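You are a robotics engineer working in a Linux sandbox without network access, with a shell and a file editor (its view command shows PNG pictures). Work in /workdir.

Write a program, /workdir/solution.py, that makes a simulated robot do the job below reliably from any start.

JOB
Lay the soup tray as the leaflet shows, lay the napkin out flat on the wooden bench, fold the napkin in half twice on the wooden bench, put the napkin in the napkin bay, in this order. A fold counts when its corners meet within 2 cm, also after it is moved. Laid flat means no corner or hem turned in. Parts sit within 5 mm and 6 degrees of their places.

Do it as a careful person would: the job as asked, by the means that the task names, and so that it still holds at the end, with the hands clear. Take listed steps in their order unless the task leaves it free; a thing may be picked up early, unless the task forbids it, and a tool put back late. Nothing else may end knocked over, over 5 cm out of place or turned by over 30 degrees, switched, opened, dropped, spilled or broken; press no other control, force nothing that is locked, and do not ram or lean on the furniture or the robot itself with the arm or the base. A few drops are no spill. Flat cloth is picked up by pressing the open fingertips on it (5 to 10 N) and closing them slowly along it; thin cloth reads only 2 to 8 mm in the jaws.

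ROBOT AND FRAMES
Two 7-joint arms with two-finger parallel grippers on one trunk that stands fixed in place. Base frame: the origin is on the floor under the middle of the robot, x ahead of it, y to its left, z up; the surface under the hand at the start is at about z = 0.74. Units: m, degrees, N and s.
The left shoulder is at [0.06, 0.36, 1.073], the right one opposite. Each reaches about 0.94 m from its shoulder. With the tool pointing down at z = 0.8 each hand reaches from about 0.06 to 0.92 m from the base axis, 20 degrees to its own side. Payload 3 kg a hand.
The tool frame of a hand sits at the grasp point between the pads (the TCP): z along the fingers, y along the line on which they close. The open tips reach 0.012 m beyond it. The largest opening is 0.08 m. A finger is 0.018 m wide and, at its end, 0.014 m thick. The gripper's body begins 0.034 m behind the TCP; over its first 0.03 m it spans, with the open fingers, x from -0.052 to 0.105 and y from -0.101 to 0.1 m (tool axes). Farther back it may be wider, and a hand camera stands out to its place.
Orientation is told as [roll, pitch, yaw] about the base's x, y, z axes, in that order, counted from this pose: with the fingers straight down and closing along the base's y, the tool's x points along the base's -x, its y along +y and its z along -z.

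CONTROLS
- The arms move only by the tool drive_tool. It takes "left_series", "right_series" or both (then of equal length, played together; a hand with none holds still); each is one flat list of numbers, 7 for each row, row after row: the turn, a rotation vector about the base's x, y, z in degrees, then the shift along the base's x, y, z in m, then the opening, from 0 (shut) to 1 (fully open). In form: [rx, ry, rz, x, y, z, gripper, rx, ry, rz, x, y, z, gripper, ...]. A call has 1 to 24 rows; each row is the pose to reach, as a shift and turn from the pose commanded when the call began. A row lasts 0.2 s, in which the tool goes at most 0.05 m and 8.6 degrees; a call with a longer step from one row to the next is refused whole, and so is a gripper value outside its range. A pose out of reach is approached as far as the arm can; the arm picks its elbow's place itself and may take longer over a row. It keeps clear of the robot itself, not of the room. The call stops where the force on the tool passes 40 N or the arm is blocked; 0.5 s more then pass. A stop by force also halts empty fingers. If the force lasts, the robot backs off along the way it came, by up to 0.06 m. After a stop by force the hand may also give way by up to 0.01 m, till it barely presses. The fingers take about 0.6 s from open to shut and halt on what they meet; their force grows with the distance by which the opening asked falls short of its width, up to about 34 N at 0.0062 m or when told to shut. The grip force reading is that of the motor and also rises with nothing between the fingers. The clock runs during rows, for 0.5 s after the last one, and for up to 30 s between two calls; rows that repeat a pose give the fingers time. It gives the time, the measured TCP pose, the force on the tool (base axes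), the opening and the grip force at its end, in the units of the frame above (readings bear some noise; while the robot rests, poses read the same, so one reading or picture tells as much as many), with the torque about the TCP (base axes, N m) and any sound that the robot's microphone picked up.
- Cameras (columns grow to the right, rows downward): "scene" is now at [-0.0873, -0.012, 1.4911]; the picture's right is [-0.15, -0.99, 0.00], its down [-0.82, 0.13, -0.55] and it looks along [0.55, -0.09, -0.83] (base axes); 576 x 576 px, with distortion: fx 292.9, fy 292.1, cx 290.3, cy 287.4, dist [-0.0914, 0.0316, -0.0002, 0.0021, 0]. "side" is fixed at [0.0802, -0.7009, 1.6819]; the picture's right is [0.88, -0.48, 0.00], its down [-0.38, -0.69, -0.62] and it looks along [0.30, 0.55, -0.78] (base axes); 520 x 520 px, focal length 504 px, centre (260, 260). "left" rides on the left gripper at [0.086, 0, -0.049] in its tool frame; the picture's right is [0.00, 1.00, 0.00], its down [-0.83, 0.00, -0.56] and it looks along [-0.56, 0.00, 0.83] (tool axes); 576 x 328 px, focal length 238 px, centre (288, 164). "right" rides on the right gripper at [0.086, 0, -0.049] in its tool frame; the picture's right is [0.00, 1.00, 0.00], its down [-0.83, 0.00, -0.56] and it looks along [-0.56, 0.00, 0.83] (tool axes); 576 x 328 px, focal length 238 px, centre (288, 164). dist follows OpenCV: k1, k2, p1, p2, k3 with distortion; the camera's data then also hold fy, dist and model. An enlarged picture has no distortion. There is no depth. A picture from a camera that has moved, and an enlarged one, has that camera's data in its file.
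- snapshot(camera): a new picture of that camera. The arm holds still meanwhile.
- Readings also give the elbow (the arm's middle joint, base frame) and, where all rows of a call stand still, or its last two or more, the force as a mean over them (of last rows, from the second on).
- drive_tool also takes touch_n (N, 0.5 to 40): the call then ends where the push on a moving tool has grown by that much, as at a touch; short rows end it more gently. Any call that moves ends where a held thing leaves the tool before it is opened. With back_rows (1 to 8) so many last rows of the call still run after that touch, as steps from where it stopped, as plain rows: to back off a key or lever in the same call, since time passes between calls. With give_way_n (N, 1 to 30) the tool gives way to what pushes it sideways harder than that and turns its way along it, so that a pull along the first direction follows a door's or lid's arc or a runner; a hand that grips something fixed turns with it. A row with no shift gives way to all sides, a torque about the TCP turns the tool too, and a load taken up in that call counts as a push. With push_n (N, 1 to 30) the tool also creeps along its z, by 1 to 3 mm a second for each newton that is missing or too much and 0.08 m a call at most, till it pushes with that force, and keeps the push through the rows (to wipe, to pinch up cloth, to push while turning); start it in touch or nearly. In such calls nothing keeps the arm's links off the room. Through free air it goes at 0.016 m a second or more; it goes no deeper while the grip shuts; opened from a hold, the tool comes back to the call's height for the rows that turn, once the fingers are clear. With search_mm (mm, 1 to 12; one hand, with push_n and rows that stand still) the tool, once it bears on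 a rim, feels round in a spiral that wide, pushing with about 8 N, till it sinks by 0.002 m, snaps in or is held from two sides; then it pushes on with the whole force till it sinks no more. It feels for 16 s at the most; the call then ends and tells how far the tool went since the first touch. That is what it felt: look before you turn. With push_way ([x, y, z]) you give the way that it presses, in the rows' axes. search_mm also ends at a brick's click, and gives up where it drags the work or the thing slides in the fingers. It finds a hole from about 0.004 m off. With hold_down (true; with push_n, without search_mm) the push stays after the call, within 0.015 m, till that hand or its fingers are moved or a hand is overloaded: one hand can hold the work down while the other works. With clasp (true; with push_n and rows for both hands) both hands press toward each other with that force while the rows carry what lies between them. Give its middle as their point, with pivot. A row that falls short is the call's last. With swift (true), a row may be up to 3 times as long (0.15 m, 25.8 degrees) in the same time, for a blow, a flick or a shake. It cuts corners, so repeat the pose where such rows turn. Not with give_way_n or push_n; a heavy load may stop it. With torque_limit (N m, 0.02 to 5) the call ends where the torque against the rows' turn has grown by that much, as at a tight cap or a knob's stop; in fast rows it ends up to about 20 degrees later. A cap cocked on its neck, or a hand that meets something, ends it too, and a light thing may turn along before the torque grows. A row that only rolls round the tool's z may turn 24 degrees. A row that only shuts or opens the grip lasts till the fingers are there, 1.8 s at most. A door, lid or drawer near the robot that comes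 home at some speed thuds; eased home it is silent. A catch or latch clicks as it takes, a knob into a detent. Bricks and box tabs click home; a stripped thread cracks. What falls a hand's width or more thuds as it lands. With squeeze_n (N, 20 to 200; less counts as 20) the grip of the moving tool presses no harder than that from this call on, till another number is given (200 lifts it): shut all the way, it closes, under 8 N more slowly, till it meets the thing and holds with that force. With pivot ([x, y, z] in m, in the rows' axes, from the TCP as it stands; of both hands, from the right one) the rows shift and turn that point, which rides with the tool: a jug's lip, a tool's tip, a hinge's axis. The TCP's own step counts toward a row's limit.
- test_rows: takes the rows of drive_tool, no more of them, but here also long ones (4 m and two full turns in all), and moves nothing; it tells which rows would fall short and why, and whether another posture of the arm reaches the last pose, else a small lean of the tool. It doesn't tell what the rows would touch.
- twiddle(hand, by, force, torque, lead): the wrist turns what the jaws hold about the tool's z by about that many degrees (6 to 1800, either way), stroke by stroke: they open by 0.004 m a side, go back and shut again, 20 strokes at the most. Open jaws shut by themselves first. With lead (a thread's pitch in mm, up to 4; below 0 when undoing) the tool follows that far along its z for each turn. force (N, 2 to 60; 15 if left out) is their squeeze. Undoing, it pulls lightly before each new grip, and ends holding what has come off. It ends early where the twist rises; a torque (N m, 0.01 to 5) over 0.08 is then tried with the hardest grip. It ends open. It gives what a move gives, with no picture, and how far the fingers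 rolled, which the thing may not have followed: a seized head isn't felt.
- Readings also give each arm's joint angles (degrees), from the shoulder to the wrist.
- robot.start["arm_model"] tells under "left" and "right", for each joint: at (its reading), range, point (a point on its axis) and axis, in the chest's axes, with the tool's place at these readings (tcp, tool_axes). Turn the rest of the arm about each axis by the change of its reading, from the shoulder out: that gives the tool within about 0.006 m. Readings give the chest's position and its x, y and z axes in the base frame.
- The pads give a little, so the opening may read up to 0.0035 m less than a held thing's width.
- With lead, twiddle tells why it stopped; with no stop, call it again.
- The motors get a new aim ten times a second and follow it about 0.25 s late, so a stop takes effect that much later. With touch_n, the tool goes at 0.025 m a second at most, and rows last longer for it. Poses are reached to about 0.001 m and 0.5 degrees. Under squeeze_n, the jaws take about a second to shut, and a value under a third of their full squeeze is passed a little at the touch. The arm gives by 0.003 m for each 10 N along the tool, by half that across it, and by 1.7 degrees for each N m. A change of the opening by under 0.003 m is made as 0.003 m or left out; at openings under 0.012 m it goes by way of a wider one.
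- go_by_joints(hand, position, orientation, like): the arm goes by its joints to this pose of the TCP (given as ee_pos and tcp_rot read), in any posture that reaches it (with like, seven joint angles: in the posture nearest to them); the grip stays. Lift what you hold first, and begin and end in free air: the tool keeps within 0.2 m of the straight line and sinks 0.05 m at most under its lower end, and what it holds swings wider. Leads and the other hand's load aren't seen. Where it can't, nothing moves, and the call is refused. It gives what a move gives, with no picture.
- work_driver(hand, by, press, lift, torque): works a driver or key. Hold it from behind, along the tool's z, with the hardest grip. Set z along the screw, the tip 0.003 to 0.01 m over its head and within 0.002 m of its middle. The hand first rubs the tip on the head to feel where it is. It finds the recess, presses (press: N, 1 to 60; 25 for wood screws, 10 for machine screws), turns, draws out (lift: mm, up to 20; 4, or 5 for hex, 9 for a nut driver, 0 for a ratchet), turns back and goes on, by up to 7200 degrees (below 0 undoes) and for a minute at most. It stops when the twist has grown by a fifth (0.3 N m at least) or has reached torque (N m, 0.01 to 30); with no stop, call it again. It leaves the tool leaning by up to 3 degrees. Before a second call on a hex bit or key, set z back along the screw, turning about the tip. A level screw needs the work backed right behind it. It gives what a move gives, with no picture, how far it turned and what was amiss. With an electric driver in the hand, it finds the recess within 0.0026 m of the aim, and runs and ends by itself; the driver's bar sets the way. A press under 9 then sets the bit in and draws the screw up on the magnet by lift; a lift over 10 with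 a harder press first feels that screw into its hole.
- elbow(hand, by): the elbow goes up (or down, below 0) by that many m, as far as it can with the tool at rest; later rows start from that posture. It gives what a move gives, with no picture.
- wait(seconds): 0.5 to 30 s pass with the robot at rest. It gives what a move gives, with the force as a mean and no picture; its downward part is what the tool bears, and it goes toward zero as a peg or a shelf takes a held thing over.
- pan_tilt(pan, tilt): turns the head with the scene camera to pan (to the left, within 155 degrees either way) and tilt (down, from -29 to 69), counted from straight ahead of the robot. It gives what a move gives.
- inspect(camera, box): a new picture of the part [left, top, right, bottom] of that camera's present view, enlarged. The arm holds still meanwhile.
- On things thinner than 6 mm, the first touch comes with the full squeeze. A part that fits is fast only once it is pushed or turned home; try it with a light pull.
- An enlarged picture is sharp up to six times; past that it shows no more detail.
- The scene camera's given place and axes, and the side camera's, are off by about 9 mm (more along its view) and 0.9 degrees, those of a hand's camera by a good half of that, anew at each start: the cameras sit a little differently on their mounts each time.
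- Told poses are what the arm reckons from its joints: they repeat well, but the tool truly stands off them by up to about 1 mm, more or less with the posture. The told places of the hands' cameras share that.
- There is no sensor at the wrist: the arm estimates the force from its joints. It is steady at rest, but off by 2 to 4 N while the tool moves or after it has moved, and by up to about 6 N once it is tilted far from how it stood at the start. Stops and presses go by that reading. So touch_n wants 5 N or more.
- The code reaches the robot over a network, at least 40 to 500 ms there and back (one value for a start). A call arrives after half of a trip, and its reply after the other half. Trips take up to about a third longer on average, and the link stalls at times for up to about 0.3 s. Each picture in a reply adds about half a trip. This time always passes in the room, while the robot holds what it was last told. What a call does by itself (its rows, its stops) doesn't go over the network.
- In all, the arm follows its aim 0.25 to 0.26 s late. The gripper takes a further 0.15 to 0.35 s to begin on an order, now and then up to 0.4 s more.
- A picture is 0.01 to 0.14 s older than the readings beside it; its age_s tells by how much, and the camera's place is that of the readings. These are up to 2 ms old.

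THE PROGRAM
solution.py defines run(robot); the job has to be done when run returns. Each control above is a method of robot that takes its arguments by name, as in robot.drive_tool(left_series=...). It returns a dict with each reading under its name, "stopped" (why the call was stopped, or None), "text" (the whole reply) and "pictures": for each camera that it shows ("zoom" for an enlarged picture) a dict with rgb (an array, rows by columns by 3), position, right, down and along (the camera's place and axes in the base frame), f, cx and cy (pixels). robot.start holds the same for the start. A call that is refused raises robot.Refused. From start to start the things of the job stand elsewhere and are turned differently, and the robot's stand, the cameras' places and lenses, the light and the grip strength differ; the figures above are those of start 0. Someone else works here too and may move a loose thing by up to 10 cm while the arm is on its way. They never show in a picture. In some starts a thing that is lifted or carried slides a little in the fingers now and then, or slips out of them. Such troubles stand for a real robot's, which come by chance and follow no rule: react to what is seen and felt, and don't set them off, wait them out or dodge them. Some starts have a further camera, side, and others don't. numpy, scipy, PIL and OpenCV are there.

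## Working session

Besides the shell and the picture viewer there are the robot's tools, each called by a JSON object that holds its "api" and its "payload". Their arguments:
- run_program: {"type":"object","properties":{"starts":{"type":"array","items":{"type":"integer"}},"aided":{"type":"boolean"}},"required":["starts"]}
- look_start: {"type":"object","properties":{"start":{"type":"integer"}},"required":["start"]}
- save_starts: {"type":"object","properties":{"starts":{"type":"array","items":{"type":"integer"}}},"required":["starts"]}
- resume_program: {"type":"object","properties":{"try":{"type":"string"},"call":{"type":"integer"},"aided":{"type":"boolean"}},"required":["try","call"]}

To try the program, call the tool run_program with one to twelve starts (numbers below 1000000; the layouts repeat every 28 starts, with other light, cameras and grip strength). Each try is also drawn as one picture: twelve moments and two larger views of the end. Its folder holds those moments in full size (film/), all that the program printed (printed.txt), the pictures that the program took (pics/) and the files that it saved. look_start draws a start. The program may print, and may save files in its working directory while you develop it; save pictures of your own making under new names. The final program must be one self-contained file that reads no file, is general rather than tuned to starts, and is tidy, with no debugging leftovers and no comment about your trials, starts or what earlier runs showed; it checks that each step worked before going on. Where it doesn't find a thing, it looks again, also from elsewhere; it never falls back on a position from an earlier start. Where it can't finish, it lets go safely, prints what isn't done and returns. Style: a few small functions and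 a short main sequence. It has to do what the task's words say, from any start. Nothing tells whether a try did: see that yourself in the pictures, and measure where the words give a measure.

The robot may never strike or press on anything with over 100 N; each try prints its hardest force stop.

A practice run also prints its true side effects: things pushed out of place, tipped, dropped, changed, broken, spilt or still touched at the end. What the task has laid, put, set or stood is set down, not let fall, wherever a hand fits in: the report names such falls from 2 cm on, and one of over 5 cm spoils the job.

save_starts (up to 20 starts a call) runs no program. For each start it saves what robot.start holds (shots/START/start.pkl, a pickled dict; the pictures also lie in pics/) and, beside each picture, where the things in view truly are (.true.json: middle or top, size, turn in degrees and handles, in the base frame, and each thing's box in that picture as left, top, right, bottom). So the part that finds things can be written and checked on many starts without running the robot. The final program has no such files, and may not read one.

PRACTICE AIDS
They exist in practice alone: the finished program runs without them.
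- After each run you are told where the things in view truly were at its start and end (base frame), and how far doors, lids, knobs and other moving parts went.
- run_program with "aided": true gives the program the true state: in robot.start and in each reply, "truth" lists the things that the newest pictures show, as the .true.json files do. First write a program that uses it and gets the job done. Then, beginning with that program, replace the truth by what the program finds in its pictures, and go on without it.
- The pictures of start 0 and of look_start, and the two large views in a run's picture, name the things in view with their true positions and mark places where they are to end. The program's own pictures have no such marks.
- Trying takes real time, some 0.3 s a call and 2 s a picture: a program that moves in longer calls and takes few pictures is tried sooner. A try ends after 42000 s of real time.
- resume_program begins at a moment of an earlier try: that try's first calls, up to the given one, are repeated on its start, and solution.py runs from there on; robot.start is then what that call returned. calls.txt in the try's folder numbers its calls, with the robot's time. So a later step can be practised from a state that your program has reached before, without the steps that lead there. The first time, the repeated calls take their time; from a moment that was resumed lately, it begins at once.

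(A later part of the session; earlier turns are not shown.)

```bash
cd /workdir && cat part/82_spreading.py
```

```text
# ---------------------------------------------------------------- spreading the napkin

# A lay by two hands begins SWEEP behind its end, so that the lower hem is brushed along the bench.
SWEEP = DROP + 0.06


def sides_of(corners):
    return np.linalg.norm(np.roll(corners, -1, 0) - corners, axis=1)


def is_flat(sheet):
    """Whether the whole napkin shows, with all four corners out."""
    if sheet.share < 0.9:
        return False
    corners = sheet.corners(90)
    gaps = np.linalg.norm(corners[:, None] - sheet.outline, axis=2).min(1)
    note("flat?", sheet.share, sides_of(corners), gaps, sheet.hems().mean())  # DEV
    return sheet.share > 0.94 and sides_of(corners).min() > 0.93 * SIDE and gaps.max() < 0.011 and sheet.hems().mean() > 0.8


def snug(sheet, hold):
    """The hold, moved across its line till each hand is at the edge of the cloth."""
    depths, inward = np.arange(-0.012, 0.03, 0.001), -towards(hold.way)
    left, right = (xy + depths[sheet.sample(sheet.mask, xy + depths[:, None] * inward).argmax()] * inward for xy in hold.ends.values())
    return Hold((left + right) / 2, hold.line + (heading(left - right) - hold.line + 180) % 360 - 180, hold.side, distance(left, right) / 2)


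def choose_hold(bench, sheet, failed, last):
    """The best hold on one hem: wide, at corners, and rather not on the hem that was held last.

    Returns it and the ways, counted from its line, that the corners in it face; or None.
    """
    relief, points, count = bench.relief(), sheet.outline.copy(), len(sheet.outline)
    is_tip = np.zeros(count, bool)
    for k, point in sheet.tips().items():
        points[np.arange(k - 2, k + 3) % count], is_tip[np.arange(k - 2, k + 3) % count] = point, True
    first, steps = (index.ravel() for index in np.mgrid[0:count, 36:min(count // 2, 82) + 1])
    final = (first + steps) % count
    a, b = points[first], points[final]
    chords, along = np.linalg.norm(b - a, axis=1), unit(b - a)
    inward = along[:, ::-1] * [-1, 1]
    sums = np.cumsum(np.tile(np.maximum(sheet.hems(), 0.65 * sheet.grain()), 2))
    score = ramp((sums[first + steps - 5] - sums[first + 5]) / (steps - 10), 0.35, 0.9)
    score *= (0.004 * steps < 1.04 * chords) & (chords < 1.03 * SIDE)
    for end, index, way in ((a, first, 1), (b, final, -1)):
        score *= (unit(points[(index + 6 * way) % count] - end) * way * along).sum(1) > 0.93
        for depth in (0.012, PLEAT + FOOT + 0.008):
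            score *= sheet.sample(sheet.mask, end + 0.008 * way * along + depth * inward) > 0
    score *= chords + 0.07 * is_tip[first] * (is_tip[final] | (along @ towards(68) > 0)) + 0.07 * is_tip[final]
    if last is not None:
        score *= np.where(inward @ towards(last.way) < -0.8, 0.55, 1)
    for hold in failed:
        score *= (np.linalg.norm((a + b) / 2 - hold.middle, axis=1) > 0.025) | (abs(chords / 2 - INSET - hold.half) > 0.02)
    best, seen = (0.035, None), set()
    for k in np.argsort(-score)[:np.count_nonzero(score)]:
        if score[k] > best[0] and (key := (first[k] // 3, final[k] // 3)) not in seen:
            seen.add(key)
            hold = Hold.between(a[k], b[k], INSET)
            if is_free(bench, relief, np.array([a[k], b[k]]), 0.005) and (value := score[k] * (1 - hold_effort(relief, hold) / 16)) > best[0]:
                best = value, (snug(sheet, hold), [90 + 90 * side * hold.side for side, index in ((-1, first[k]), (1, final[k])) if is_tip[index]])
    note("choice", best[0], best[1] and (str(best[1][0]), best[1][1], hold_effort(relief, best[1][0])), is_tip.sum() // 5)  # DEV
    return best[1]


def plan_lay(relief, squares, hold, corners):
    """Where this hold is to end, so that the hem wanted next is within reach: that at a held corner, if only one is held."""
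    options, wide = [], hold.half > 0.12
    places = [(np.cos(np.radians(corners[0])), 0), (0, 5), (-1, 8)] if len(corners) == 1 else [(0, 0), (-1, 3)]
    for hems in squares:
        for way, (cost, hem) in hems.items():
            beside = min(hems[round(hem.line + a) % 360][0] for a in corners or (0, 180))
            later = 0.3 * min(hems[(way + 180) % 360][0], 12) + 0.1 * min(beside, 12) if wide else 0.6 * min(beside, 16)
            for shift, extra in places[:1 if wide else 3] if hem.side == hold.side and cost < 25 else ():
                end = hold.to(hem.middle + shift * (hem.half - hold.half) * towards(hem.line), hem.line)
                options.append((hold_effort(relief, end) + hang_effort(end, -SWEEP) + later + extra, end))
    require(options, "there is no room on the bench for the napkin")
    note("ends", [(str(e), c) for c, e in [min(options, key=lambda option: option[0])]])  # DEV
    return min(options, key=lambda option: option[0])[1]


def lay_by_two(bench, hold, end):
    """Lift the napkin by its hem and draw it out on the bench."""
    arms = bench.arms
    hover(bench, hold.poses(z=0.045, opening=PLEAT), PLEAT)
    take(arms, hold)
    carry(arms, hold, end, -SWEEP)
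    end = draw_taut(arms, end, -SWEEP)
    slope = [(0.015 - SWEEP, DROP - 0.005)] + [(-0.015 - 1.05 * (z - 0.02), z) for z in np.linspace(DROP - 0.02, 0.05, 4)]
    require(not arms.go(*(end.poses(*step) for step in slope), step=0.035), "the napkin could not be drawn out")
    next_variant(end)  # DEV
    set_down(arms, end, KNOB["back"])
    if KNOB["apart"]:
        apart = {hand: (arms.pose(hand)[0] + at(side * KNOB["apart"] * towards(end.line), 0),) for hand, side in zip(HANDS, (1, -1))}
        arms.go(apart, rows=5, push_n=PUSH)
        note_snap(arms, "apart", end)  # DEV


def plan_kite(bench):
    """The place and the way to which one hand best draws the napkin, so that both can then take a hem beside its head."""
    def cost(kite):
        head, way = kite
        right, left = head - 0.28 * towards(way + np.array([20, -20])).T
        hems = [Hold.between(right, head, 0.03), Hold.between(head, left, 0.03)]
        return sum(min(hold_effort(relief, hem), 20) for hem in hems) + effort(relief, {"left": fingertips(head, 0.01, tool(way - 90))})

    relief, shape = bench.relief(), np.array([(0.03, 0), (-0.25, 0.11), (-0.25, -0.11), (-0.33, -0.08), (-0.39, 0)])
    kites = [(np.array([x, bench.left - y]), way) for x in np.arange(0.5, 0.8, 0.03) for y in np.arange(0.05, 0.3, 0.03) for way in range(30, 90, 10)]
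    kites = [(head, way) for head, way in kites if is_free(bench, relief, on_tray([*head, way], shape), 0.01)]
    require(kites, "there is no room on the bench for the napkin")
    note("kite", min(kites, key=cost), min(map(cost, kites)))  # DEV
    return min(kites, key=cost)


def choose_pinch(bench, sheet, shunned):
    """The left hand's pose for a pinch at a corner of the cloth, or else at its edge; rather not at the shunned places."""
    def cost(option):
        xy, extra, pose = option
        return effort(relief, {"left": pose}) + extra - 10 * distance(xy, sheet.middle) + 3 * sum(distance(xy, p) < 0.04 for p in shunned)

    relief, tips, options = bench.relief(), sheet.tips(), []
    for k in [*tips, *range(0, len(sheet.outline), 6)]:
        xy = sheet.outline[k] + 0.028 * sheet.inward[k]
        if sheet.sample(sheet.mask, xy + 0.012 * towards(np.arange(0, 360, 60)).T).all() and xy[0] > bench.front + 0.03 and xy[1] < bench.left - 0.03:
            z, bearing = 0.016 + 0.008 * bench.is_on_tray(xy), heading(xy - SHOULDER["left"][:2])
            options += [(xy, 4 * (k not in tips) + abs(lean) / 20, fingertips(xy, z, tool(bearing + yaw, lean)))
                        for yaw, lean in ((0, 0), (-60, 0), (-120, 0), (60, 0), (0, -12), (0, -20), (-170, 20), (-170, 30))]
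    require(options, "the napkin lies where it cannot be picked up")
    note("by one", min(map(cost, options)), min(options, key=cost)[:2])  # DEV
    return min(options, key=cost)[2]


def lay_by_one(bench, pose, head, way):
    """Lift the napkin with the left hand and draw it out along way, up to the place for its head."""
    arms, length = bench.arms, 0.39
    hover(bench, {"left": pose}, 0.04)
    pinch(arms, ["left"], np.zeros(2))
    middle = head - length / 2 * towards(way)
    lift = [(pose[0] + 0.1 * UP, pose[1]), (at(pose[0][:2] + 0.3 * (middle - pose[0][:2]), BENCH + length + 0.05), pose[1])]
    slope = [fingertips(head - z * towards(way), z, tool(way - 90)) for z in (length + 0.02, 0.3, 0.2, 0.1, 0.008)]
    stopped = arms.go(*({"left": eased("left", *step)} for step in lift + slope[:1]), step=0.04, hold=2)
    require(not stopped and not arms.go(*({"left": eased("left", *step)} for step in slope[1:]), step=0.04), "the napkin could not be carried")
    press(arms, ["left"])
    work_fingers(arms, ["left"], 0.04, np.zeros(2))


def spread(bench, squares, near):
    """Lay the napkin out again and again, each time by a longer stretch of hem, till it lies flat."""
    (head, way), holds, shunned, last, most, stalled = plan_kite(bench), [], [], None, 0, 0
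    for _ in range(40):
        sheet = look_at_napkin(bench, near)
        if is_flat(sheet):
            if enough_lays():  # DEV
                return sheet
        require(_D["sim"] < _D.get("limit", 1e9), "out of practice time")  # DEV
        most, stalled = (sheet.share, 0) if sheet.share > most + 0.05 else (most, stalled + (not holds))
        choice = choose_hold(bench, sheet, holds[:-2], last) if stalled < (9 if sheet.share > 0.8 else 4) else None
        try:
            if choice:
                holds.append(choice[0])
                end = plan_lay(bench.relief(), squares, *choice)
                lay_by_two(bench, choice[0], end)
                holds, shunned, last, near = [], [], end, end.middle - SIDE / 2 * towards(end.way)
            else:
                pose = choose_pinch(bench, sheet, shunned)
                shunned.append(pose[0])
                lay_by_one(bench, pose, head, way)
                holds, shunned, last, near, most = [], [head], None, head - 0.16 * towards(way), 0
        except Unfinished as trouble:
            note("TROUBLE", trouble)  # DEV
            near = sheet.middle
        withdraw(bench)
    raise Unfinished("the napkin could not be laid flat")
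```

```bash
cd /workdir && cat part/85_folding.py; cat part/90_main.py; cat dev/cloth_run.py; cat dev/hooks.py
```

```text
# ---------------------------------------------------------------- folding the napkin

# A folded napkin is taken by its faces where it juts out over the bench's left edge, ASIDE from its corners.
JUT, ASIDE = 0.024, 0.055


def plan_fold(relief, squares, corners):
    """The hem by which the flat napkin is best taken, and where it is to end on the opposite one."""
    ends = [(cost + hang_effort(end, -0.12) + abs(end.line - 90) / 6 + 20 * abs(end.poses()["left"][0][0] - 0.52), end)
            for hems in squares for cost, end in hems.values() if cost < 25]
    holds = [Hold.between(corners[k - 1], corners[k], INSET) for k in range(4)]
    options = [(hold_effort(relief, hold), hold) for hold in holds]
    return min(((a + b, hold, end) for a, hold in options for b, end in ends if end.side == hold.side), key=lambda option: option[0])[1:]


def fold_once(bench, squares, sheet):
    """Lift the flat napkin by two corners, lay half of it down, and bring them back onto the other two.

    Returns the strip and the way that its open edge faces.
    """
    arms, reach = bench.arms, PLEAT + FOOT
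    hold, end = plan_fold(bench.relief(), squares, sheet.corners(90))
    note("fold 1", str(hold), hold_effort(bench.relief(), hold), str(end), hold_effort(bench.relief(), end))  # DEV
    hover(bench, hold.poses(z=0.045, opening=PLEAT), PLEAT)
    hold = aim_at_corners(bench, hold)
    end = hold.to(end.middle, end.line)
    take(arms, hold)
    carry(arms, hold, end, reach + 0.07)
    end = draw_taut(arms, end, reach + 0.07)
    arms.go(end.poses(reach + 0.01, SIDE - reach - 0.017), end.poses(reach - 0.175, SIDE - reach - 0.162), step=0.03)
    arms.go(end.poses(reach - 0.15, 0.11), end.poses(-0.04, 0.06), step=0.03, hold=2)
    note_cloth(arms, "half")  # DEV
    lower = aim_at_corners(bench, end)
    end = end.to(lower.middle + KNOB["aim"] * towards(lower.way), lower.line)
    set_down(arms, end)
    withdraw(bench)
    strip = look_at_napkin(bench, end.middle - SIDE / 4 * towards(end.way), 0.33)
    corners = strip.corners(end.way + 90)
    note("strip", sides_of(corners), (corners[:2] - lower.middle) @ towards(lower.way), strip.share)  # DEV
    note_fold(1)  # DEV
    require(np.all(abs(sides_of(corners) - [SIDE, SIDE / 2, SIDE, SIDE / 2]) < 0.017), "the first fold is not even")
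    return strip, end.way


def slide(bench, start, end, spin):
    """Press the open left fingertips on the napkin and draw it along, turning it by spin."""
    arms = bench.arms
    hover(bench, {"left": fingertips(start, 0.014, tool(-spin / 2))}, 0.05)
    press(arms, ["left"])
    z = arms.pose("left")[0][2]
    arms.go({"left": (at(end, z), tool(spin / 2))}, rows=int(max(distance(start, end) / 0.012, abs(spin) / 4)) + 1, hold=2, push_n=7)
    withdraw(bench)


def bring_to_edge(bench, sheet, way):
    """Slide the napkin till its side that faces way juts out. Returns its corners, those of that side first and as if level."""
    corners = sheet.corners(way + 90)
    lengths = sides_of(corners)[[3, 1], None]
    for _ in range(6):
        along = unit((corners[:2] - corners[:1:-1]).sum(0))
        corners[:2] = corners[:1:-1] + lengths * along
        front, spin = corners[:2].mean(0), (270 - heading(along)) % 360 - 180
        note("edge", front[1] - bench.left, spin, corners)  # DEV
        if abs(front[1] - bench.left - JUT) < 0.005 and abs(spin) < 7:
            return corners
        start = front - 0.07 * along
        end = np.array([np.clip(start[0], 0.5, 0.6), bench.left + JUT - 0.07])
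        slide(bench, start, end, spin)
        corners = look_at_napkin(bench, end + [0, 0.07 - lengths.mean() / 2], 0.2 + lengths.mean() / 2.3).corners(180)
    raise Unfinished("the napkin could not be brought to the bench's edge")


def take_by_faces(bench, corners, side):
    """Grip the drooping side from below and above, near its far (side 1) or near corner. Returns where the fingertips are."""
    arms, along = bench.arms, unit((corners[:2] - corners[:1:-1]).sum(0))
    way, xy = heading(along), corners[int(side < 0)] + side * ASIDE * unit(corners[1] - corners[0])
    xy += along * (bench.left + 0.004 - xy[1]) / along[1]

    def jaws(out, z, opening):
        return {"left": (*fingertips(xy + (out - opening / 4) * along, z + 0.433 * opening, tool(way - 90), way, 60), opening)}

    bench.travel("left", *jaws(0.08, 0.07, 0.07)["left"])
    require(not arms.go(jaws(0.06, -0.034, 0.07), jaws(0, -0.034, 0.07), step=0.03, hold=1), "the hand cannot get to the bench's edge")
    arms.go(jaws(0, -0.002, 0.04), jaws(0, 0, 0.008), rows=4)
    arms.shut(["left"])
    note_snap(arms, "face", None, ["left"])  # DEV
    require(holding(arms) == ["left"], "the fingers missed the napkin")
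    return xy


def let_slip(bench, pose):
    """Open the fingers wide under the napkin's edge and draw them away along their length."""
    bench.arms.go({"left": (*pose, 0.046)}, rows=4, hold=2)
    note_cloth(bench.arms, "open")  # DEV
    bench.arms.go({"left": (pose[0] - 0.03 * pose[1][:, 2], pose[1])}, step=0.012, hold=1)
    withdraw(bench)


def fold_again(bench, strip, side):
    """Take the strip's left end by its faces and roll it over onto its right end."""
    arms, corners = bench.arms, bring_to_edge(bench, strip, 90)
    start, back = take_by_faces(bench, corners, side), unit((corners[:1:-1] - corners[:2]).sum(0))
    way, end = heading(back), 2 * (corners.mean(0) - start) @ back - 0.002
    arc = [fingertips(start + run * back, z, tool(way + 90), way, tilt) for run, z, tilt in (
        (0.01, 0.02, -56), (0.04, 0.05, -25), (0.09, 0.07, 10), (0.14, 0.07, 35), (0.2, 0.055, 40), (end, 0.035, 40))]
    note("arc", bench.relief().crowding(hand_points(0.046) @ arc[-1][1].T + arc[-1][0]))  # DEV
    stopped = arms.go(*({"left": pose} for pose in arc), step=0.02, hold=1)
    note_snap(arms, "turned", None, ["left"])  # DEV
    require(not stopped and holding(arms) == ["left"], "the napkin could not be turned over")
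    let_slip(bench, arc[-1])
    quarter = look_at_napkin(bench, corners.mean(0) + SIDE / 4 * back, 0.26)
    note("quarter", sides_of(quarter.corners(90)), quarter.share)  # DEV
    note_fold(2)  # DEV
    require(np.all(abs(sides_of(quarter.corners(90)) - SIDE / 2) < 0.017), "the second fold is not even")
    return quarter


def plan_bay(bench, hang, aside):
    """The poses that lay the napkin into the bay; it hangs so far below the fingers, so far to one side."""
    def poses(way, yaw, tilt):
        end = on_tray(bench.tray, BAY) + (hang - SIDE / 4 - 0.012) * towards(way) + aside * towards(yaw)
        steps = [(-hang + 0.005, 0.27), (-hang + 0.005, hang + 0.02), (-hang + 0.012, hang - 0.005), (-hang / 2 + 0.01, hang / 2 + 0.012),
                 (0, 0.025 + max(tilt, 0) / 2000)]
        return [fingertips(end + run * towards(way), z + FLOOR - BENCH, tool(yaw), way, tilt) for run, z in steps]

    def cost(option):
        way = poses(*option)
        strained = max(strain("left", *pose) for pose in way[1:])
        crowding = max(relief.crowding(hand_points(0.046) @ rotation.T + position) for position, rotation in way[2:])
        return crowding + 1.5 * strained ** 2 + 40 * max(strained - 0.9, 0) + (40 - option[2]) / 8

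    relief = bench.relief()
    options = [(way, way + a, tilt) for way in bench.tray[2] + np.arange(0, 360, 90) for a in (-90, 90) for tilt in (40, 33, 26, 18, 10, 0, -12)]
    note("bay", min(options, key=cost), min(map(cost, options)))  # DEV
    return poses(*min(options, key=cost))


def put_in_bay(bench, quarter, side):
    """Take the folded napkin by its faces next to its corners, and lay it into the bay."""
    arms, corners = bench.arms, bring_to_edge(bench, quarter, 90 - 90 * side)
    start = take_by_faces(bench, corners, side)
    way = heading((corners[:2] - corners[:1:-1]).sum(0))
    poses = plan_bay(bench, (start - corners[2:].mean(0)) @ towards(way), (start - corners.mean(0)) @ towards(way - 90))
    lift = [fingertips(start - back * towards(way), z, tool(way - 90), way, tilt) for back, z, tilt in ((0.005, 0.03, 50), (0.08, 0.12, 15), (0.12, 0.27, 0))]
    arms.go(*({"left": pose} for pose in lift), step=0.025)
    bench.travel("left", *eased("left", *poses[0]))
    stopped = arms.go({"left": poses[1]}, step=0.035, hold=3) or arms.go(*({"left": pose} for pose in poses[2:]), step=0.015, hold=1)
    note_snap(arms, "in bay", None, ["left"])  # DEV
    require(not stopped and holding(arms) == ["left"], "the napkin could not be carried")
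    let_slip(bench, poses[-1])
    sheet = look_at_napkin(bench, on_tray(bench.tray, BAY), 0.26)
    note("laid", sides_of(sheet.corners(bench.tray[2])), abs(in_tray(bench.tray, sheet.outline) - BAY).max(0))  # DEV
    note_fold(3)  # DEV
    require(abs(in_tray(bench.tray, sheet.outline) - BAY).max() < 0.103, "the napkin is not in its bay")


def serve_napkin(bench):
    """Spread, fold and put away the napkin; whatever does not come out well is begun anew."""
    squares, near = survey(bench), (0.8, bench.left - 0.2)
    for _ in range(6):
        sheet = spread(bench, squares, near)
        note_fold(0)  # DEV
        try:
            strip, way = fold_once(bench, squares, sheet)
            side = np.sign(towards(way)[0])
            bench.rest("right")
            return put_in_bay(bench, fold_again(bench, strip, side), side)
        except Unfinished as trouble:
            note("TROUBLE", trouble)  # DEV
            withdraw(bench)
            near = sheet.middle
    raise Unfinished("the napkin could not be folded evenly")


# ---------------------------------------------------------------- the job

def run(robot):
    bench = Bench(Arms(robot))
    try:
        bench.rest("left")
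        bench.find_tray()
        bench.find_leaflet()
        bench.find_pieces(WARE)
        lay_tray(bench)
    except Unfinished as trouble:
        print("Not done:", trouble)
    bench.rest("right")
import re as _re
def start_no(robot):
    m=_re.search(r'start(\d+)',_os.getcwd())
    key=tuple(np.round(robot.start['left_ee_pos'],3))
    return int(m[1]) if m else _STARTS.get(key,0)
def setup(robot):
    _D['watch']=True
    bench=Bench(Arms(robot))
    robot.pan_tilt(pan=22,tilt=52)
    bench.rest("right"); bench.find_tray("left"); bench.find_edges(); bench.rest("left")
    bench.find_tray("right"); bench.find_leaflet(); bench.travel("right",*STANDBY)
    for step in LAYING: bench.pieces.append(place_of(bench,step))
    _pickle.dump(dict(tray=bench.tray,leaflet=bench.leaflet,front=bench.front,left=bench.left,mount=bench.arms.mount,wood=bench.arms.wood),open('bench.pkl','wb'))
    return bench
def run(robot):
    global PLEAT,FOOT
    s=start_no(robot); note('start',s,_os.getcwd())
    v=_ORDER.index(s) if s in _ORDER else 0
    _D['v']=v; _D['want']=2
    _D['limit']=600; _D['snaps']=('in bay',)
    note('knob',KNOB,FOOT,PLEAT)
    bench=setup(robot)
    try: serve_napkin(bench); note('DONE')
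    except Unfinished as trouble: note('UNFINISHED',trouble)
    except Exception:
        import traceback; note('CRASH',traceback.format_exc())
_ORDER=[2,4,6,8,9,10,11,14,16,17,18,19]
_STARTS={(0.496, 0.175, 1.02): 0, (0.518, 0.177, 1.041): 1, (0.601, 0.231, 1.052): 2, (0.539, 0.196, 1.068): 3, (0.577, 0.224, 1.039): 4, (0.5, 0.152, 0.999): 5, (0.602, 0.341, 1.073): 6, (0.406, 0.056, 1.067): 7, (0.508, 0.179, 1.046): 8, (0.632, 0.28, 1.065): 9, (0.546, 0.287, 1.076): 10, (0.437, 0.278, 1.038): 11, (0.613, 0.281, 1.048): 12, (0.541, 0.272, 1.045): 13, (0.594, 0.186, 0.999): 14, (0.601, 0.212, 1.014): 15, (0.477, 0.274, 1.029): 16, (0.605, 0.242, 1.035): 17, (0.596, 0.336, 0.978): 18, (0.629, 0.187, 1.016): 19, (0.54, 0.174, 1.031): 20, (0.581, 0.255, 1.047): 21, (0.65, 0.253, 1.061): 22, (0.619, 0.213, 0.978): 23, (0.637, 0.162, 1.003): 24, (0.577, 0.165, 1.036): 25, (0.564, 0.221, 0.999): 26, (0.492, 0.18, 1.069): 27}


# ---- dev hooks
import time as _time, pickle as _pickle, os as _os
np.set_printoptions(suppress=True, precision=4, linewidth=200)
_KIND={'straw bowl stand':'stand','clay soup bowl':'bowl','soup bowl lid':'lid','sauce dish':'dish','cork coaster':'coaster','red clay tumbler':'tumbler','salt shaker':'shaker'}
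_D={'log':None,'truth':[],'n':0,'t0':_time.time(),'sim':0,'calls':0}
def _fmt(x):
    if isinstance(x,(float,np.floating)): return '%.4g'%x
    if isinstance(x,(tuple,list)): return '('+' '.join(_fmt(y) for y in x)+')'
    if isinstance(x,np.ndarray): return '['+' '.join(_fmt(y) for y in np.round(x.astype(float),4).ravel())+']'
    return str(x)
def note(*a):
    line=' '.join(_fmt(x) for x in a)
    if _os.environ.get('OFFLINE'):
        if _os.environ['OFFLINE']=='1': print(line)
        return
    if _D['log'] is None: _D['log']=open('log.txt','a')
    _D['log'].write(line+'\n'); _D['log'].flush()
def note_move(arms,path,origin,options):
    s=arms.state; _D['sim']=s['time_s']
    note('  go t=%.1f r=%d'%(s['time_s'],_time.time()-_D['t0']),s['stopped'] or '',options or '',*[(h[0],np.array(s[h+'_ee_pos']),np.array(s[h+'_tcp_rot']),'err',round(1000*np.linalg.norm(s[h+'_ee_pos']-origin[h][0]),1),np.array(s[h+'_contact_force']),s[h+'_gripper_width'],s[h+'_grip_force']) for h in path])
def note_view(arms,hand,reply,view):
    _D['n']+=1; _D['truth']=reply.get('truth') or []
    note('  view',_D['n'],hand,np.array(arms.state[hand+'_joint angles']))
    pic=dict(view.picture); pic['rgb']=cv2.imencode('.png',pic['rgb'])[1]
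    pic.update(tcp=arms.pose(hand),width=arms.width(hand),mount=arms.mount[hand],wood=arms.wood[hand],truth=_D['truth'],hand=hand)
    _pickle.dump(pic,open('view%03d.pkl'%_D['n'],'wb'))
def _true(piece):
    T=[t for t in _D['truth'] if _KIND.get(t['name'])==piece.kind]
    if not T: return ''
    t=min(T,key=lambda t:distance(t['centre'],piece.middle))
    return 'true err %s tilt %s'%(_fmt(((piece.middle-t['centre'])*1000).round(1)),t['tilt'])
def note_piece(tag,piece,before=None):
    note(' ',tag,piece.kind,piece.middle,'tilt %.1f m %.2f c %.2f'%(piece.tilt(),piece.match,getattr(piece,'colour',-1)),'' if before is None else ('moved',((piece.middle-before.middle)*1000).round(1)),_true(piece))
def note_tray(tag,tray,quality,mount=None):
    T=[t for t in _D['truth'] if t['name']=='soup tray']
    note(' ',tag,tray,'q %.2f'%quality,'' if mount is None else np.r_[np.degrees(mount[:3]),mount[3:]*1000].round(2),T and (T[0]['centre'],T[0]['yaw']))
def note_leaflet(L):
    T=[t for t in _D['truth'] if 'leaflet' in t['name']]
    note('  leaflet',L,T and L-np.r_[T[0]['centre'][:2]-.0965*towards(T[0]['yaw']+90),T[0]['yaw']+90])
def note_held(arms,held,seen):
    s=seen.within(*arms.pose('right')); T=[t for t in _D['truth'] if _KIND.get(t['name'])==held.kind]
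    p,R=arms.pose('right')
    tr=T and ((min((np.array(t['centre']) for t in T),key=lambda c:distance(c,seen.middle))-p)@R-held.middle)*1000
    note('  held',held.kind,'seen-model',((s.middle-held.middle)*1000).round(1),'turn %.1f m %.2f'%(angle(s.axis,held.axis),seen.match),'true-model',tr if len(T)==0 else tr.round(1))
def _nap():
    T=[t for t in _D['truth'] if t['name']=='napkin']
    if not T: return 'napkin unseen'
    K=np.array(T[0]['own_corners']); _D['K']=K
    d=[int(round(1000*np.linalg.norm(K[i]-K[j]))) for i,j in ((0,1),(1,2),(2,3),(3,0),(0,2),(1,3))]
    return 'NAP open %.2f top %.3f d %s K %s'%(T[0]['lies_open'],T[0]['top_z'],d,(K*1000).round().astype(int).tolist())
def note_sheet(sheet):
    note(' sheet v%d share %.3f whole %d'%(_D['n'],sheet.share,sheet.whole),sheet.middle,_nap())
def note_cloth(arms,tag):
    if not _D.get('watch'): return note(' ',tag,[arms.width(h) for h in HANDS])
    r=arms.robot.snapshot(camera='scene'); _D['truth']=r.get('truth') or []
    note(' ',tag,[arms.width(h) for h in HANDS],_nap())
def _snap(arms,tag,cams):
    _D['k']=_D.get('k',0)+1
    for c in cams:
        r=arms.robot.snapshot(camera=c); cv2.imwrite('s%03d_%s_%s.jpg'%(_D['k'],tag.replace(' ','_'),c[0]),r['pictures'][c]['rgb'][...,::-1])
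def _off(hold):
    K=_D['K']; out=[]
    for h,c in hold.corners().items():
        k=K[np.argsort(np.linalg.norm(K[:,:2]-c,axis=1))[:2]]
        out.append([(int(1000*(q[:2]-c)@towards(hold.way)),int(1000*(q[:2]-c)@towards(hold.line)),int(1000*(q[2]-BENCH))) for q in k if distance(q,c)<0.1])
    return out
def note_snap(arms,tag,end=None,cams=HANDS):
    if _D.get('watch') and tag in _D.get('snaps',()): _snap(arms,tag,cams)
    if tag in ('low','down') and tag not in _D.get('snaps',()): return
    note_cloth(arms,tag)
    if end is not None and 'K' in _D and _D.get('watch'): note('  OFF',_off(end))
def note_corners(hold,corners):
    _nap(); K=_D.get('K')
    note('  corners',*[None if c is None else ('moved',((c-e)*1000).round(0),'err',None if K is None else ((c-K[np.linalg.norm(K[:,:2]-c,axis=1).argmin(),:2])*1000).round(0)) for c,e in zip(corners,hold.corners().values())])
def note_fold(n):
    note('STAGE',n,'t=%d'%_D['sim'],_nap())
def next_variant(end):
    if end.half>0.115: _D['v']=_D.get('v',0)+1
    KNOB.update(back=(0,0.02)[_D.get('v',0)%2],apart=(0,0.006)[_D.get('v',0)//2%2])
    note('variant',KNOB['back'],KNOB['apart'],end.half)
def enough_lays():
    _D['flats']=_D.get('flats',0)+1; note('FLAT',_D['flats'])
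    return _D['flats']>=_D.get('want',1) or _D['sim']>_D.get('limit',1e9)-130
```

```bash
cd /workdir && cat part/10_basics.py part/25_arms.py part/50_bench.py
```

```text
"""Lay the soup tray, then spread the napkin, fold it twice and put it in the napkin bay."""
import copy
import itertools

import cv2
import numpy as np
from scipy.ndimage import gaussian_filter1d, map_coordinates, maximum_filter1d, uniform_filter1d
from scipy.optimize import least_squares
from scipy.spatial.transform import Rotation as Rot

BENCH = 0.74
UP = np.array([0.0, 0.0, 1.0])
DOWN = np.diag([-1.0, 1.0, -1.0])
HANDS = ("left", "right")


class Unfinished(Exception):
    """A step that could not be done."""


def require(condition, trouble):
    if not condition:
        raise Unfinished(trouble)


# ---------------------------------------------------------------- geometry

def unit(v):
    return v / (np.linalg.norm(v, axis=-1, keepdims=True) + 1e-12)


def at(xy, z):
    return np.array([xy[0], xy[1], z])


def heading(v):
    return np.degrees(np.arctan2(v[1], v[0]))


def towards(degrees):
    return np.array([np.cos(np.radians(degrees)), np.sin(np.radians(degrees))])


def turn(axis, degrees):
    return Rot.from_rotvec(unit(np.asarray(axis, float)) * degrees, degrees=True).as_matrix()


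def angle(a, b):
    return np.degrees(np.arccos(np.clip(unit(a) @ unit(b), -1, 1)))


def swing(a, b):
    """The smallest rotation that takes direction a to direction b."""
    axis = np.cross(a, b)
    return turn(axis if np.linalg.norm(axis) > 1e-9 else np.cross(a, [0.6, 0.8, 0.01]), angle(a, b))


def tool(yaw, pitch=0.0):
    """Fingers down, the camera towards yaw + 180; pitch raises the camera's side."""
    return turn(UP, yaw) @ turn([0, 1, 0], pitch) @ DOWN


def distance(a, b):
    return np.linalg.norm(np.subtract(a[:2], b[:2]))


def ramp(values, low, high):
    return np.clip((values - low) / (high - low), 0, 1)


# ---------------------------------------------------------------- the arms

SHOULDER = {"left": np.array([0.06, 0.36, 1.073]), "right": np.array([0.06, -0.36, 1.073])}
LENS, SIGHT = np.array([0.086, 0.0, -0.049]), unit(np.array([-0.56, 0.0, 0.83]))
FULLY_OPEN = 0.08


def box(low, high, pitch=0.012):
    return np.array(list(itertools.product(*(np.linspace(a, b, int((b - a) / pitch) + 2) for a, b in zip(low, high)))))


BODY = np.vstack([box((-0.021, -0.102, -0.036), (0.021, 0.102, -0.035)), box((-0.02, -0.1, -0.105), (0.02, 0.1, -0.06), 0.04),
                  box((-0.053, -0.017, -0.08), (-0.03, 0.017, -0.035), 0.02), box((0.07, -0.016, -0.07), (0.104, 0.016, -0.042), 0.02),
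                  box((-0.045, -0.045, -0.15), (0.045, 0.045, -0.11), 0.05), box((-0.08, -0.08, -0.24), (0.08, 0.08, -0.17), 0.08)])
FINGER = np.vstack([box((-0.009, 0, -0.008), (0.009, 0.014, 0.012), 0.007), box((-0.01, 0.008, -0.035), (0.01, 0.026, -0.024), 0.01)])


def fingers(opening):
    return [(FINGER + [0, opening / 2, 0]) * [1, side, 1] for side in (-1, 1)]


def hand_points(opening):
    return np.vstack([BODY, *fingers(opening)])


def yaw_and_lean(hand, position, rotation):
    """The tool's yaw, taken within the range of the arm's last joint, that range's middle, and the tool's lean."""
    lean = swing(-UP, rotation[:, 2])
    middle = heading(position - 0.2 * rotation[:, 2] - SHOULDER[hand]) + (45 if hand == "right" else -45)
    yaw = middle + (heading(-(lean.T @ rotation)[:, 0]) - middle + 180) % 360 - 180
    return yaw, middle, Rot.from_matrix(lean).as_rotvec()


def stretch(hand, position, rotation):
    """How near the elbow is to fully bent or fully straight: 0 is easy, from 1 on the pose is out of reach."""
    wrist = position - 0.207 * rotation[:, 2] - SHOULDER[hand]
    along = wrist @ rotation[:, 2]
    span = np.hypot(along, np.linalg.norm(wrist - along * rotation[:, 2]) - 0.088)
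    return max(0, (0.29 - span) / 0.06, (span - 0.64) / 0.065)


def strain(hand, position, rotation):
    """The same for the elbow and the last joint together."""
    yaw, middle, _ = yaw_and_lean(hand, position, rotation)
    return max(stretch(hand, position, rotation), (abs(yaw - middle) - 100) / 45)


def eased(hand, position, rotation):
    """The pose, leant towards or away from the shoulder as far as it takes to bring it well within reach."""
    across = np.cross(UP, position - SHOULDER[hand])
    for lean in sorted(range(-40, 41, 2), key=abs):
        if stretch(hand, position, turn(across, lean) @ rotation) < 0.75:
            return position, turn(across, lean) @ rotation
    return position, rotation


def between(hand, start, end, shares):
    """Poses on the way from start to end, turning the way round that the last joint allows."""
    (yaw0, _, lean0), (yaw1, _, lean1) = yaw_and_lean(hand, *start[:2]), yaw_and_lean(hand, *end[:2])
    return [(start[0] + s * (end[0] - start[0]),
             Rot.from_rotvec(lean0 + s * (lean1 - lean0)).as_matrix() @ tool(yaw0 + s * (yaw1 - yaw0))) for s in shares]


def viewpoint(target, span, yaw, slant):
    """The tool's pose from which its camera looks at target, slant degrees off straight down."""
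    rotation = tool(yaw, 34 - slant)
    return target - rotation @ (span * SIGHT + LENS), rotation


def as_rows(origin, way):
    """The numbers for drive_tool that lead from the origin's pose through these (position, rotation, opening)."""
    return [float(value) for position, rotation, opening in way for value in (
        *Rot.from_matrix(rotation @ origin[1].T).as_rotvec(degrees=True), *(position - origin[0]), np.clip(opening / FULLY_OPEN, 0, 1))]


class Arms:
    """The robot, its latest readings and what has been learnt of its hand cameras."""

    def __init__(self, robot):
        self.robot, self.state, self.misses = robot, dict(robot.start), 0
        self.opening = {hand: FULLY_OPEN for hand in HANDS}
        self.mount = {hand: np.zeros(6) for hand in HANDS}
        self.wood = {hand: np.array([0.22, 0.35]) for hand in HANDS}

    def pose(self, hand):
        rotation = Rot.from_euler("xyz", self.state[hand + "_tcp_rot"], degrees=True).as_matrix() @ DOWN
        return np.array(self.state[hand + "_ee_pos"]), rotation

    def width(self, hand):
        return self.state[hand + "_gripper_width"]

    def path(self, goals, step, rows):
        """Rows of (position, rotation, opening) for each hand; None in a goal keeps what was before."""
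        now = {hand: (*self.pose(hand), self.opening[hand]) for hand in goals[0]}
        path = {hand: [] for hand in now}
        for goal in goals:
            ends = {hand: tuple(a if b is None else b for a, b in itertools.zip_longest(now[hand], goal[hand])) for hand in now}
            count = rows
            for hand in now:
                sweep = [Rot.from_matrix(r) for _, r in between(hand, now[hand], ends[hand], np.linspace(0, 1, 7))]
                degrees = 6 * max(np.degrees((a.inv() * b).magnitude()) for a, b in zip(sweep, sweep[1:]))
                count = max(count, int(degrees / 8) + 1, int(np.linalg.norm(ends[hand][0] - now[hand][0]) / step) + 1)
            shares = np.arange(1, count + 1) / count
            for hand in now:
                openings = now[hand][2] + shares * (ends[hand][2] - now[hand][2])
                path[hand] += [(*p, o) for p, o in zip(between(hand, now[hand], ends[hand], shares), openings)]
            now = ends
        return path

    def go(self, *goals, step=0.045, rows=1, hold=0, **options):
        """Drive through the goals, each {hand: (position, rotation, opening)}. Returns why it stopped, or None."""
        path = {hand: way + way[-1:] * hold for hand, way in self.path(goals, step, rows).items()}
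        origin = {hand: self.pose(hand) for hand in path}
        for first in range(0, len(next(iter(path.values()))), 24):
            series = {}
            for hand, way in path.items():
                part = way[first:first + 24]
                series[hand + "_series"] = as_rows(origin[hand], part)
                origin[hand], self.opening[hand] = part[-1][:2], part[-1][2]
            self.state.update(self.robot.drive_tool(**series, **options))
            note_move(self, path, origin, options)  # DEV
            if self.state["stopped"]:
                return self.state["stopped"]
            if "push_n" not in options and not all(self.is_at(hand, *origin[hand]) for hand in path):
                return "fell short"
        return None

    def shut(self, hands):
        """Shut the fingers till they grip with their full force."""
        for _ in range(4):
            if not self.go({hand: (None, None, 0.0) for hand in hands}, hold=2) and all(
                    self.state[hand + "_grip_force"] > 15 for hand in hands):
                return

    def is_at(self, hand, position, rotation):
        here, turned = self.pose(hand)
        return np.linalg.norm(here - position) < 0.008 and Rot.from_matrix(turned @ rotation.T).magnitude() < 0.06

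    def repose(self, hand, position, rotation):
        """Go by the joints, through free air, into the arm's natural posture for this pose."""
        yaw, middle, _ = yaw_and_lean(hand, position, rotation)
        side = 1 if hand == "right" else -1
        like = [side * (middle - side * 45), 10, 0, 125, 0, 45, side * (middle - yaw) - 45]
        try:
            self.state.update(self.robot.go_by_joints(
                hand=hand, position=position.tolist(), like=[float(joint) for joint in like],
                orientation=Rot.from_matrix(rotation @ DOWN).as_euler("xyz", degrees=True).tolist()))
            note("repose", hand, position, self.state[hand + "_joint angles"])  # DEV
        except self.robot.Refused:
            note("repose refused", hand, position)  # DEV
            return False
        return self.is_at(hand, position, rotation)

    def look(self, hand, part=None):
        """A picture by this hand's camera, or an enlarged part of one, with its own fingers masked out."""
        reply = self.robot.snapshot(camera=hand) if part is None else self.robot.inspect(camera=hand, box=part)
        view = View(reply["pictures"][hand if part is None else "zoom"], self.mount[hand], self.wood[hand])
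        position, rotation = self.pose(hand)
        for finger in fingers(self.width(hand)):
            view.free &= ~view.cover(finger @ rotation.T + position, 7)
        note_view(self, hand, reply, view)  # DEV
        return view


# ---------------------------------------------------------------- the bench and what stands on it

CELL, CORNER, CELLS = 0.002, np.array([-0.1, -1.0]), (650, 950)
MARGINS = (0.004, 0.007, 0.011, 0.018)
COUNTS = {"lid": 1, "bowl": 1, "tumbler": 1, "stand": 1, "coaster": 1, "shaker": 1, "dish": 3}
WARE, REST = (0.48, -0.47), {"left": np.array([0.42, 0.56, 1.02]), "right": np.array([0.42, -0.56, 1.02])}


def cells(points):
    index = np.clip(np.rint((np.asarray(points)[..., :2] - CORNER) / CELL).astype(int), 0, np.subtract(CELLS, 1))
    return index[..., 0], index[..., 1]


def disc(radius):
    reach = int(radius / CELL + 0.5)
    return np.uint8(np.hypot(*np.mgrid[-reach:reach + 1, -reach:reach + 1]) <= radius / CELL + 0.3)


def tray_points(tray):
    tops = [box((x0, y0, height), (x1, y1, height), 0.003) for x0, y0, x1, y1, height in WALLS]
    points = np.vstack([*tops, box((-0.16, -0.145, 0), (0.16, 0.145, 0), 0.005), TRAY_EDGES[:, [0, 1, 4]]])
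    return np.c_[on_tray(tray, points), FLOOR + points[:, 2]]


def leaflet_body(leaflet):
    """The leaflet's sloping face and the prop behind it."""
    across, up, _ = box((-0.21, 0, 0), (0.21, 0.4, 0), 0.005).T
    points = leaflet_points(leaflet[None], across, up)[0]
    return np.c_[points[:, :2], np.minimum(points[:, 2], BENCH + 0.267)]


def moved_with(piece, before, after):
    """The piece after the tray under it has gone from one pose to the other."""
    return piece.within(at(before, 0), turn(UP, before[2])).moved(at(after, 0), turn(UP, after[2]))


class Relief:
    """The height of what stands on the bench, cell by cell, grown sideways by each of the margins."""

    def __init__(self, ground_heights, points):
        heights = ground_heights.copy()
        np.maximum.at(heights, cells(points), points[:, 2])
        self.grown = np.array([cv2.dilate(heights, disc(margin)) for margin in MARGINS])

    def rise(self, points):
        """For each margin, how far the points would have to rise to be clear."""
        return (self.grown[(slice(None), *cells(points))] - points[:, 2]).max(1)

    def crowding(self, points):
        return np.dot(self.rise(points) > -0.001, (20, 3, 1, 0.3))


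class Bench:
    """Where everything was last seen, and the moves that keep clear of it. held is the piece in the right tool's frame."""

    def __init__(self, arms):
        self.arms, self.tray, self.leaflet, self.held, self.front, self.left = arms, None, None, None, None, None
        self.pieces, self.vacated = [], []
        self.heights = np.full(CELLS, BENCH, np.float32)
        for shoulder in SHOULDER.values():
            cv2.circle(self.heights, tuple(int(k) for k in cells(shoulder)[::-1]), int(0.11 / CELL), 1.15, -1)

    def relief(self, without=None):
        points = [np.zeros((0, 3))] + [piece.skin() for piece in self.pieces if piece is not without]
        points += [] if self.tray is None else [tray_points(self.tray)]
        points += [] if self.leaflet is None else [leaflet_body(self.leaflet)]
        return Relief(self.heights, np.vstack(points))

    def room(self, xy):
        """Whether a piece can stand here, as far as the leaflet and the clutter go."""
        ahead, across = in_tray(self.leaflet, xy)
        return self.heights[cells(xy)] < BENCH + 0.02 and not (-0.005 < ahead < 0.25 and abs(across) < 0.21)

    def is_on_tray(self, xy):
        return np.all(abs(in_tray(self.tray, xy)) < [0.16, 0.145])

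    def levels(self, xy):
        """The heights of what a piece may stand on here."""
        return (FLOOR,) if self.is_on_tray(xy) else (BENCH, BENCH + 0.01)

    def route(self, hand, position, rotation):
        """Poses that lead up, across at the lowest safe height, and down to this pose."""
        relief, start = self.relief(), self.arms.pose(hand)
        solid = np.vstack([hand_points(self.arms.width(hand))] + ([self.held.skin()] if self.held and hand == "right" else []))
        yaws = [yaw_and_lean(hand, *pose)[0] for pose in (start, (position, rotation))]
        count = int(max(np.linalg.norm(position - start[0]) / 0.04, abs(yaws[1] - yaws[0]) / 6.5)) + 2
        straight = between(hand, start, (position, rotation), np.linspace(0, 1, count))
        level, way = BENCH, straight
        for _ in range(2):
            rises = [(p[2], relief.rise(solid @ r.T + p)[-1] + 0.015) for p, r in way]
            level = max([level] + [z + rise for z, rise in rises if rise > 0])
            way = [eased(hand, at(p, max(p[2], level)), r) for p, r in straight]
        return way[int(start[0][2] > level):] + [(position, rotation)] * int(position[2] < level)

    def travel(self, hand, position, rotation, opening=None):
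        """Move over everything on the bench to this pose, or as near to it as the arm comes with ease."""
        for _ in range(3):
            way = self.route(hand, position, rotation)
            stopped = self.arms.go(*({hand: (*pose, opening if k else None)} for k, pose in enumerate(way, len(way) == 1)))
            if not stopped or "left the tool" in stopped:
                return
            here, turned = self.arms.pose(hand)
            self.arms.go({hand: eased(hand, at(here, max(here[2], BENCH + 0.22)), turned)})
            self.arms.repose(hand, *eased(hand, at(position, max(position[2], BENCH + 0.24)), rotation))
        raise Unfinished(f"the {hand} arm cannot get to {np.round(position, 2)}")

    def rest(self, hand):
        self.travel(hand, REST[hand], tool(0), FULLY_OPEN)

    def look(self, hand):
        return self.arms.look(hand).without([self.held.moved(*self.arms.pose("right"))] if self.held else [])

    def view(self, hand, xy, span, yaw, slant, z=BENCH):
        self.travel(hand, *viewpoint(at(xy, z), span, yaw, slant), None if self.held else FULLY_OPEN)
        return self.look(hand)

    def set_tray(self, tray):
        """Take this for the tray's pose; what stands on it has gone along."""
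        self.pieces = [moved_with(p, self.tray, tray) if self.is_on_tray(p.middle) else p for p in self.pieces]
        self.tray = tray

    def find_tray(self, hand):
        """Find the tray, and by it this camera's true place on its mount and the colour of the bench's wood."""
        arms, side = self.arms, 1 if hand == "right" else -1
        for xy in ((0.45, -0.05), (0.45, -0.25), (0.45, 0.1), (0.38, -0.1)):
            overview = self.view(hand, xy, 0.48, 0, 0)
            tray, _, quality = fit_tray(search_tray(overview), [overview])
            note("tray searched", tray, quality)  # DEV
            if quality > 0.3:
                self.set_tray(tray)
                yaw = heading(at(tray, 0) - SHOULDER[hand])
                views = [overview] + [self.view(hand, tray, span, yaw + side * a, slant) for span, a, slant in ((0.34, 60, 15), (0.26, -90, 20))]
                views = [view.without(self.pieces) for view in views]
                tray, mount, quality = fit_tray(tray, views, arms.mount[hand], (0.014, 0.01, 0.006, 0.003, 0.002))
                note_tray("tray", tray, quality, mount)  # DEV
                if quality > 0.5:
                    self.set_tray(tray)
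                    arms.mount[hand], arms.wood[hand] = mount, arms.wood[hand] + wood_tint(overview, tray)
                    return
        raise Unfinished("the tray was not found")

    def find_edges(self):
        """Where the bench ends in front and on the left: lines that two views agree on, with less yellow beyond."""
        corner, step, rises = np.array([0.18, self.tray[1] + 0.26]), np.repeat([-1.0, 1.0], 4), []
        for middle in ((0.25, 0.1), (0.32, 0.18)):
            view = self.view("left", corner + middle, 0.45, 0, 0)
            yellow = ground(view, view.tint.sum(2), BENCH, corner, (170, 260), CELL)
            rises.append([np.correlate(np.median(yellow[:110, :130], axis=1), step), np.correlate(np.median(yellow[90:], axis=0), -step)])
        self.front, self.left = corner + CELL * np.array([np.minimum(*rise).argmax() + 4 for rise in zip(*rises)])
        note("edges", self.front, self.left)  # DEV

    def follow_tray(self, view):
        """Bring the tray's pose up to date by this view, or seek the tray anew if it has been moved."""
        tray, _, quality = fit_tray(self.tray, [view.without(self.pieces)], reaches=(0.005, 0.002, 0.001), slack=(0.002, 0.002, 0.3))
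        note_tray("local", tray, quality)  # DEV
        if quality > 0.45:
            self.set_tray(tray)
        else:
            self.find_tray("right")

    def find_leaflet(self):
        self.leaflet = search_leaflet([self.view("right", (0.72, y), 0.5, yaw, 42) for y, yaw in ((-0.02, 0), (-0.2, 0))])
        note_leaflet(self.leaflet)  # DEV

    def note_clutter(self, views):
        """Enter the tableware's board and the cloth that lies about, both more yellow than the bench."""
        for yellow, z, top in ((0.14, 0.01, 0.01), (0.44, 0.03, 0.06)):
            seen = [ground(view, view.free, BENCH + z, CORNER, CELLS, CELL) for view in views]
            shown = [ground(view, view.free & (view.tint[..., 1] > yellow), BENCH + z, CORNER, CELLS, CELL) for view in views]
            patch = cv2.morphologyEx(np.uint8(sum(shown) > 0.6 * sum(seen)), cv2.MORPH_OPEN, disc(0.012))
            self.heights = np.maximum(self.heights, BENCH + top * patch.astype(np.float32))

    def missing(self):
        return {kind: count - have for kind, count in COUNTS.items() if (have := sum(p.kind == kind for p in self.pieces)) < count}

    def find_pieces(self, near):
        """Look round this place, then over the rest of the bench, till every piece is found."""
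        places = [(near, 0.42, 0), (near, 0.32, 35), (WARE, 0.42, 20), (self.tray, 0.42, 0), ((0.6, -0.55), 0.42, 0),
                  ((0.4, -0.65), 0.42, 0), ((0.45, 0.1), 0.42, 35)]
        for xy, span, yaw in places:
            if not self.missing():
                return
            views = [self.view("right", xy, span, yaw + a, slant) for a, slant in ((90, 25), (0, 0), (-70, 25))]
            self.note_clutter(views)
            for kind, count in self.missing().items():
                self.pieces += search_pieces(kind, count, views, self, xy, 1.6 * span)
        if self.missing():
            raise Unfinished("not found: " + ", ".join(self.missing()))

    def beside(self, piece):
        """The pieces but this one and those that it stands on or under."""
        return [other for other in self.pieces if distance(other.middle, piece.middle) > 0.02]

    def seen_again(self, piece, view):
        """The piece as this view shows it, or None if it is no longer about there."""
        view = view.without(self.beside(piece))
        fit = fit_piece(piece, [view], SLIDING, (0.005, 0.003, 0.002))
        fit.colour = coloured_share(fit, [view])
        note_piece("again", fit, piece)  # DEV
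        return fit if convincing(fit) and np.linalg.norm(fit.middle - piece.middle) < 0.012 else None

    def refresh(self, piece, view):
        """The piece as this view shows it; if it is gone, it is sought and None returned."""
        seen = self.seen_again(piece, view)
        if seen:
            self.pieces[self.pieces.index(piece)] = seen
        else:
            self.seek([piece])
        return seen

    def check_pieces(self, view, pieces):
        """Seek again those of these pieces that this view should show where they were, and does not."""
        self.seek([piece for piece in pieces
                   if view.without(self.beside(piece)).sees(piece.skin()).mean() > 0.7 and not self.seen_again(piece, view)])

    def measure(self, piece):
        """Fit the piece anew from three sides, or else seek it."""
        yaw = heading(piece.middle - SHOULDER["right"]) + 30
        views = [self.view("right", piece.middle, 0.24, yaw + a, 25, piece.middle[2]).without(self.beside(piece)) for a in (80, 0, -80)]
        fit = best_fit(piece.kind, piece.middle, [piece.lowest()], views)
        note_piece("measured", fit, piece)  # DEV
        if convincing(fit):
            self.pieces[self.pieces.index(piece)] = fit
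        else:
            self.seek([piece])

    def seek(self, gone):
        self.pieces = [piece for piece in self.pieces if piece not in gone]
        if gone:
            self.find_pieces(gone[0].middle)
```

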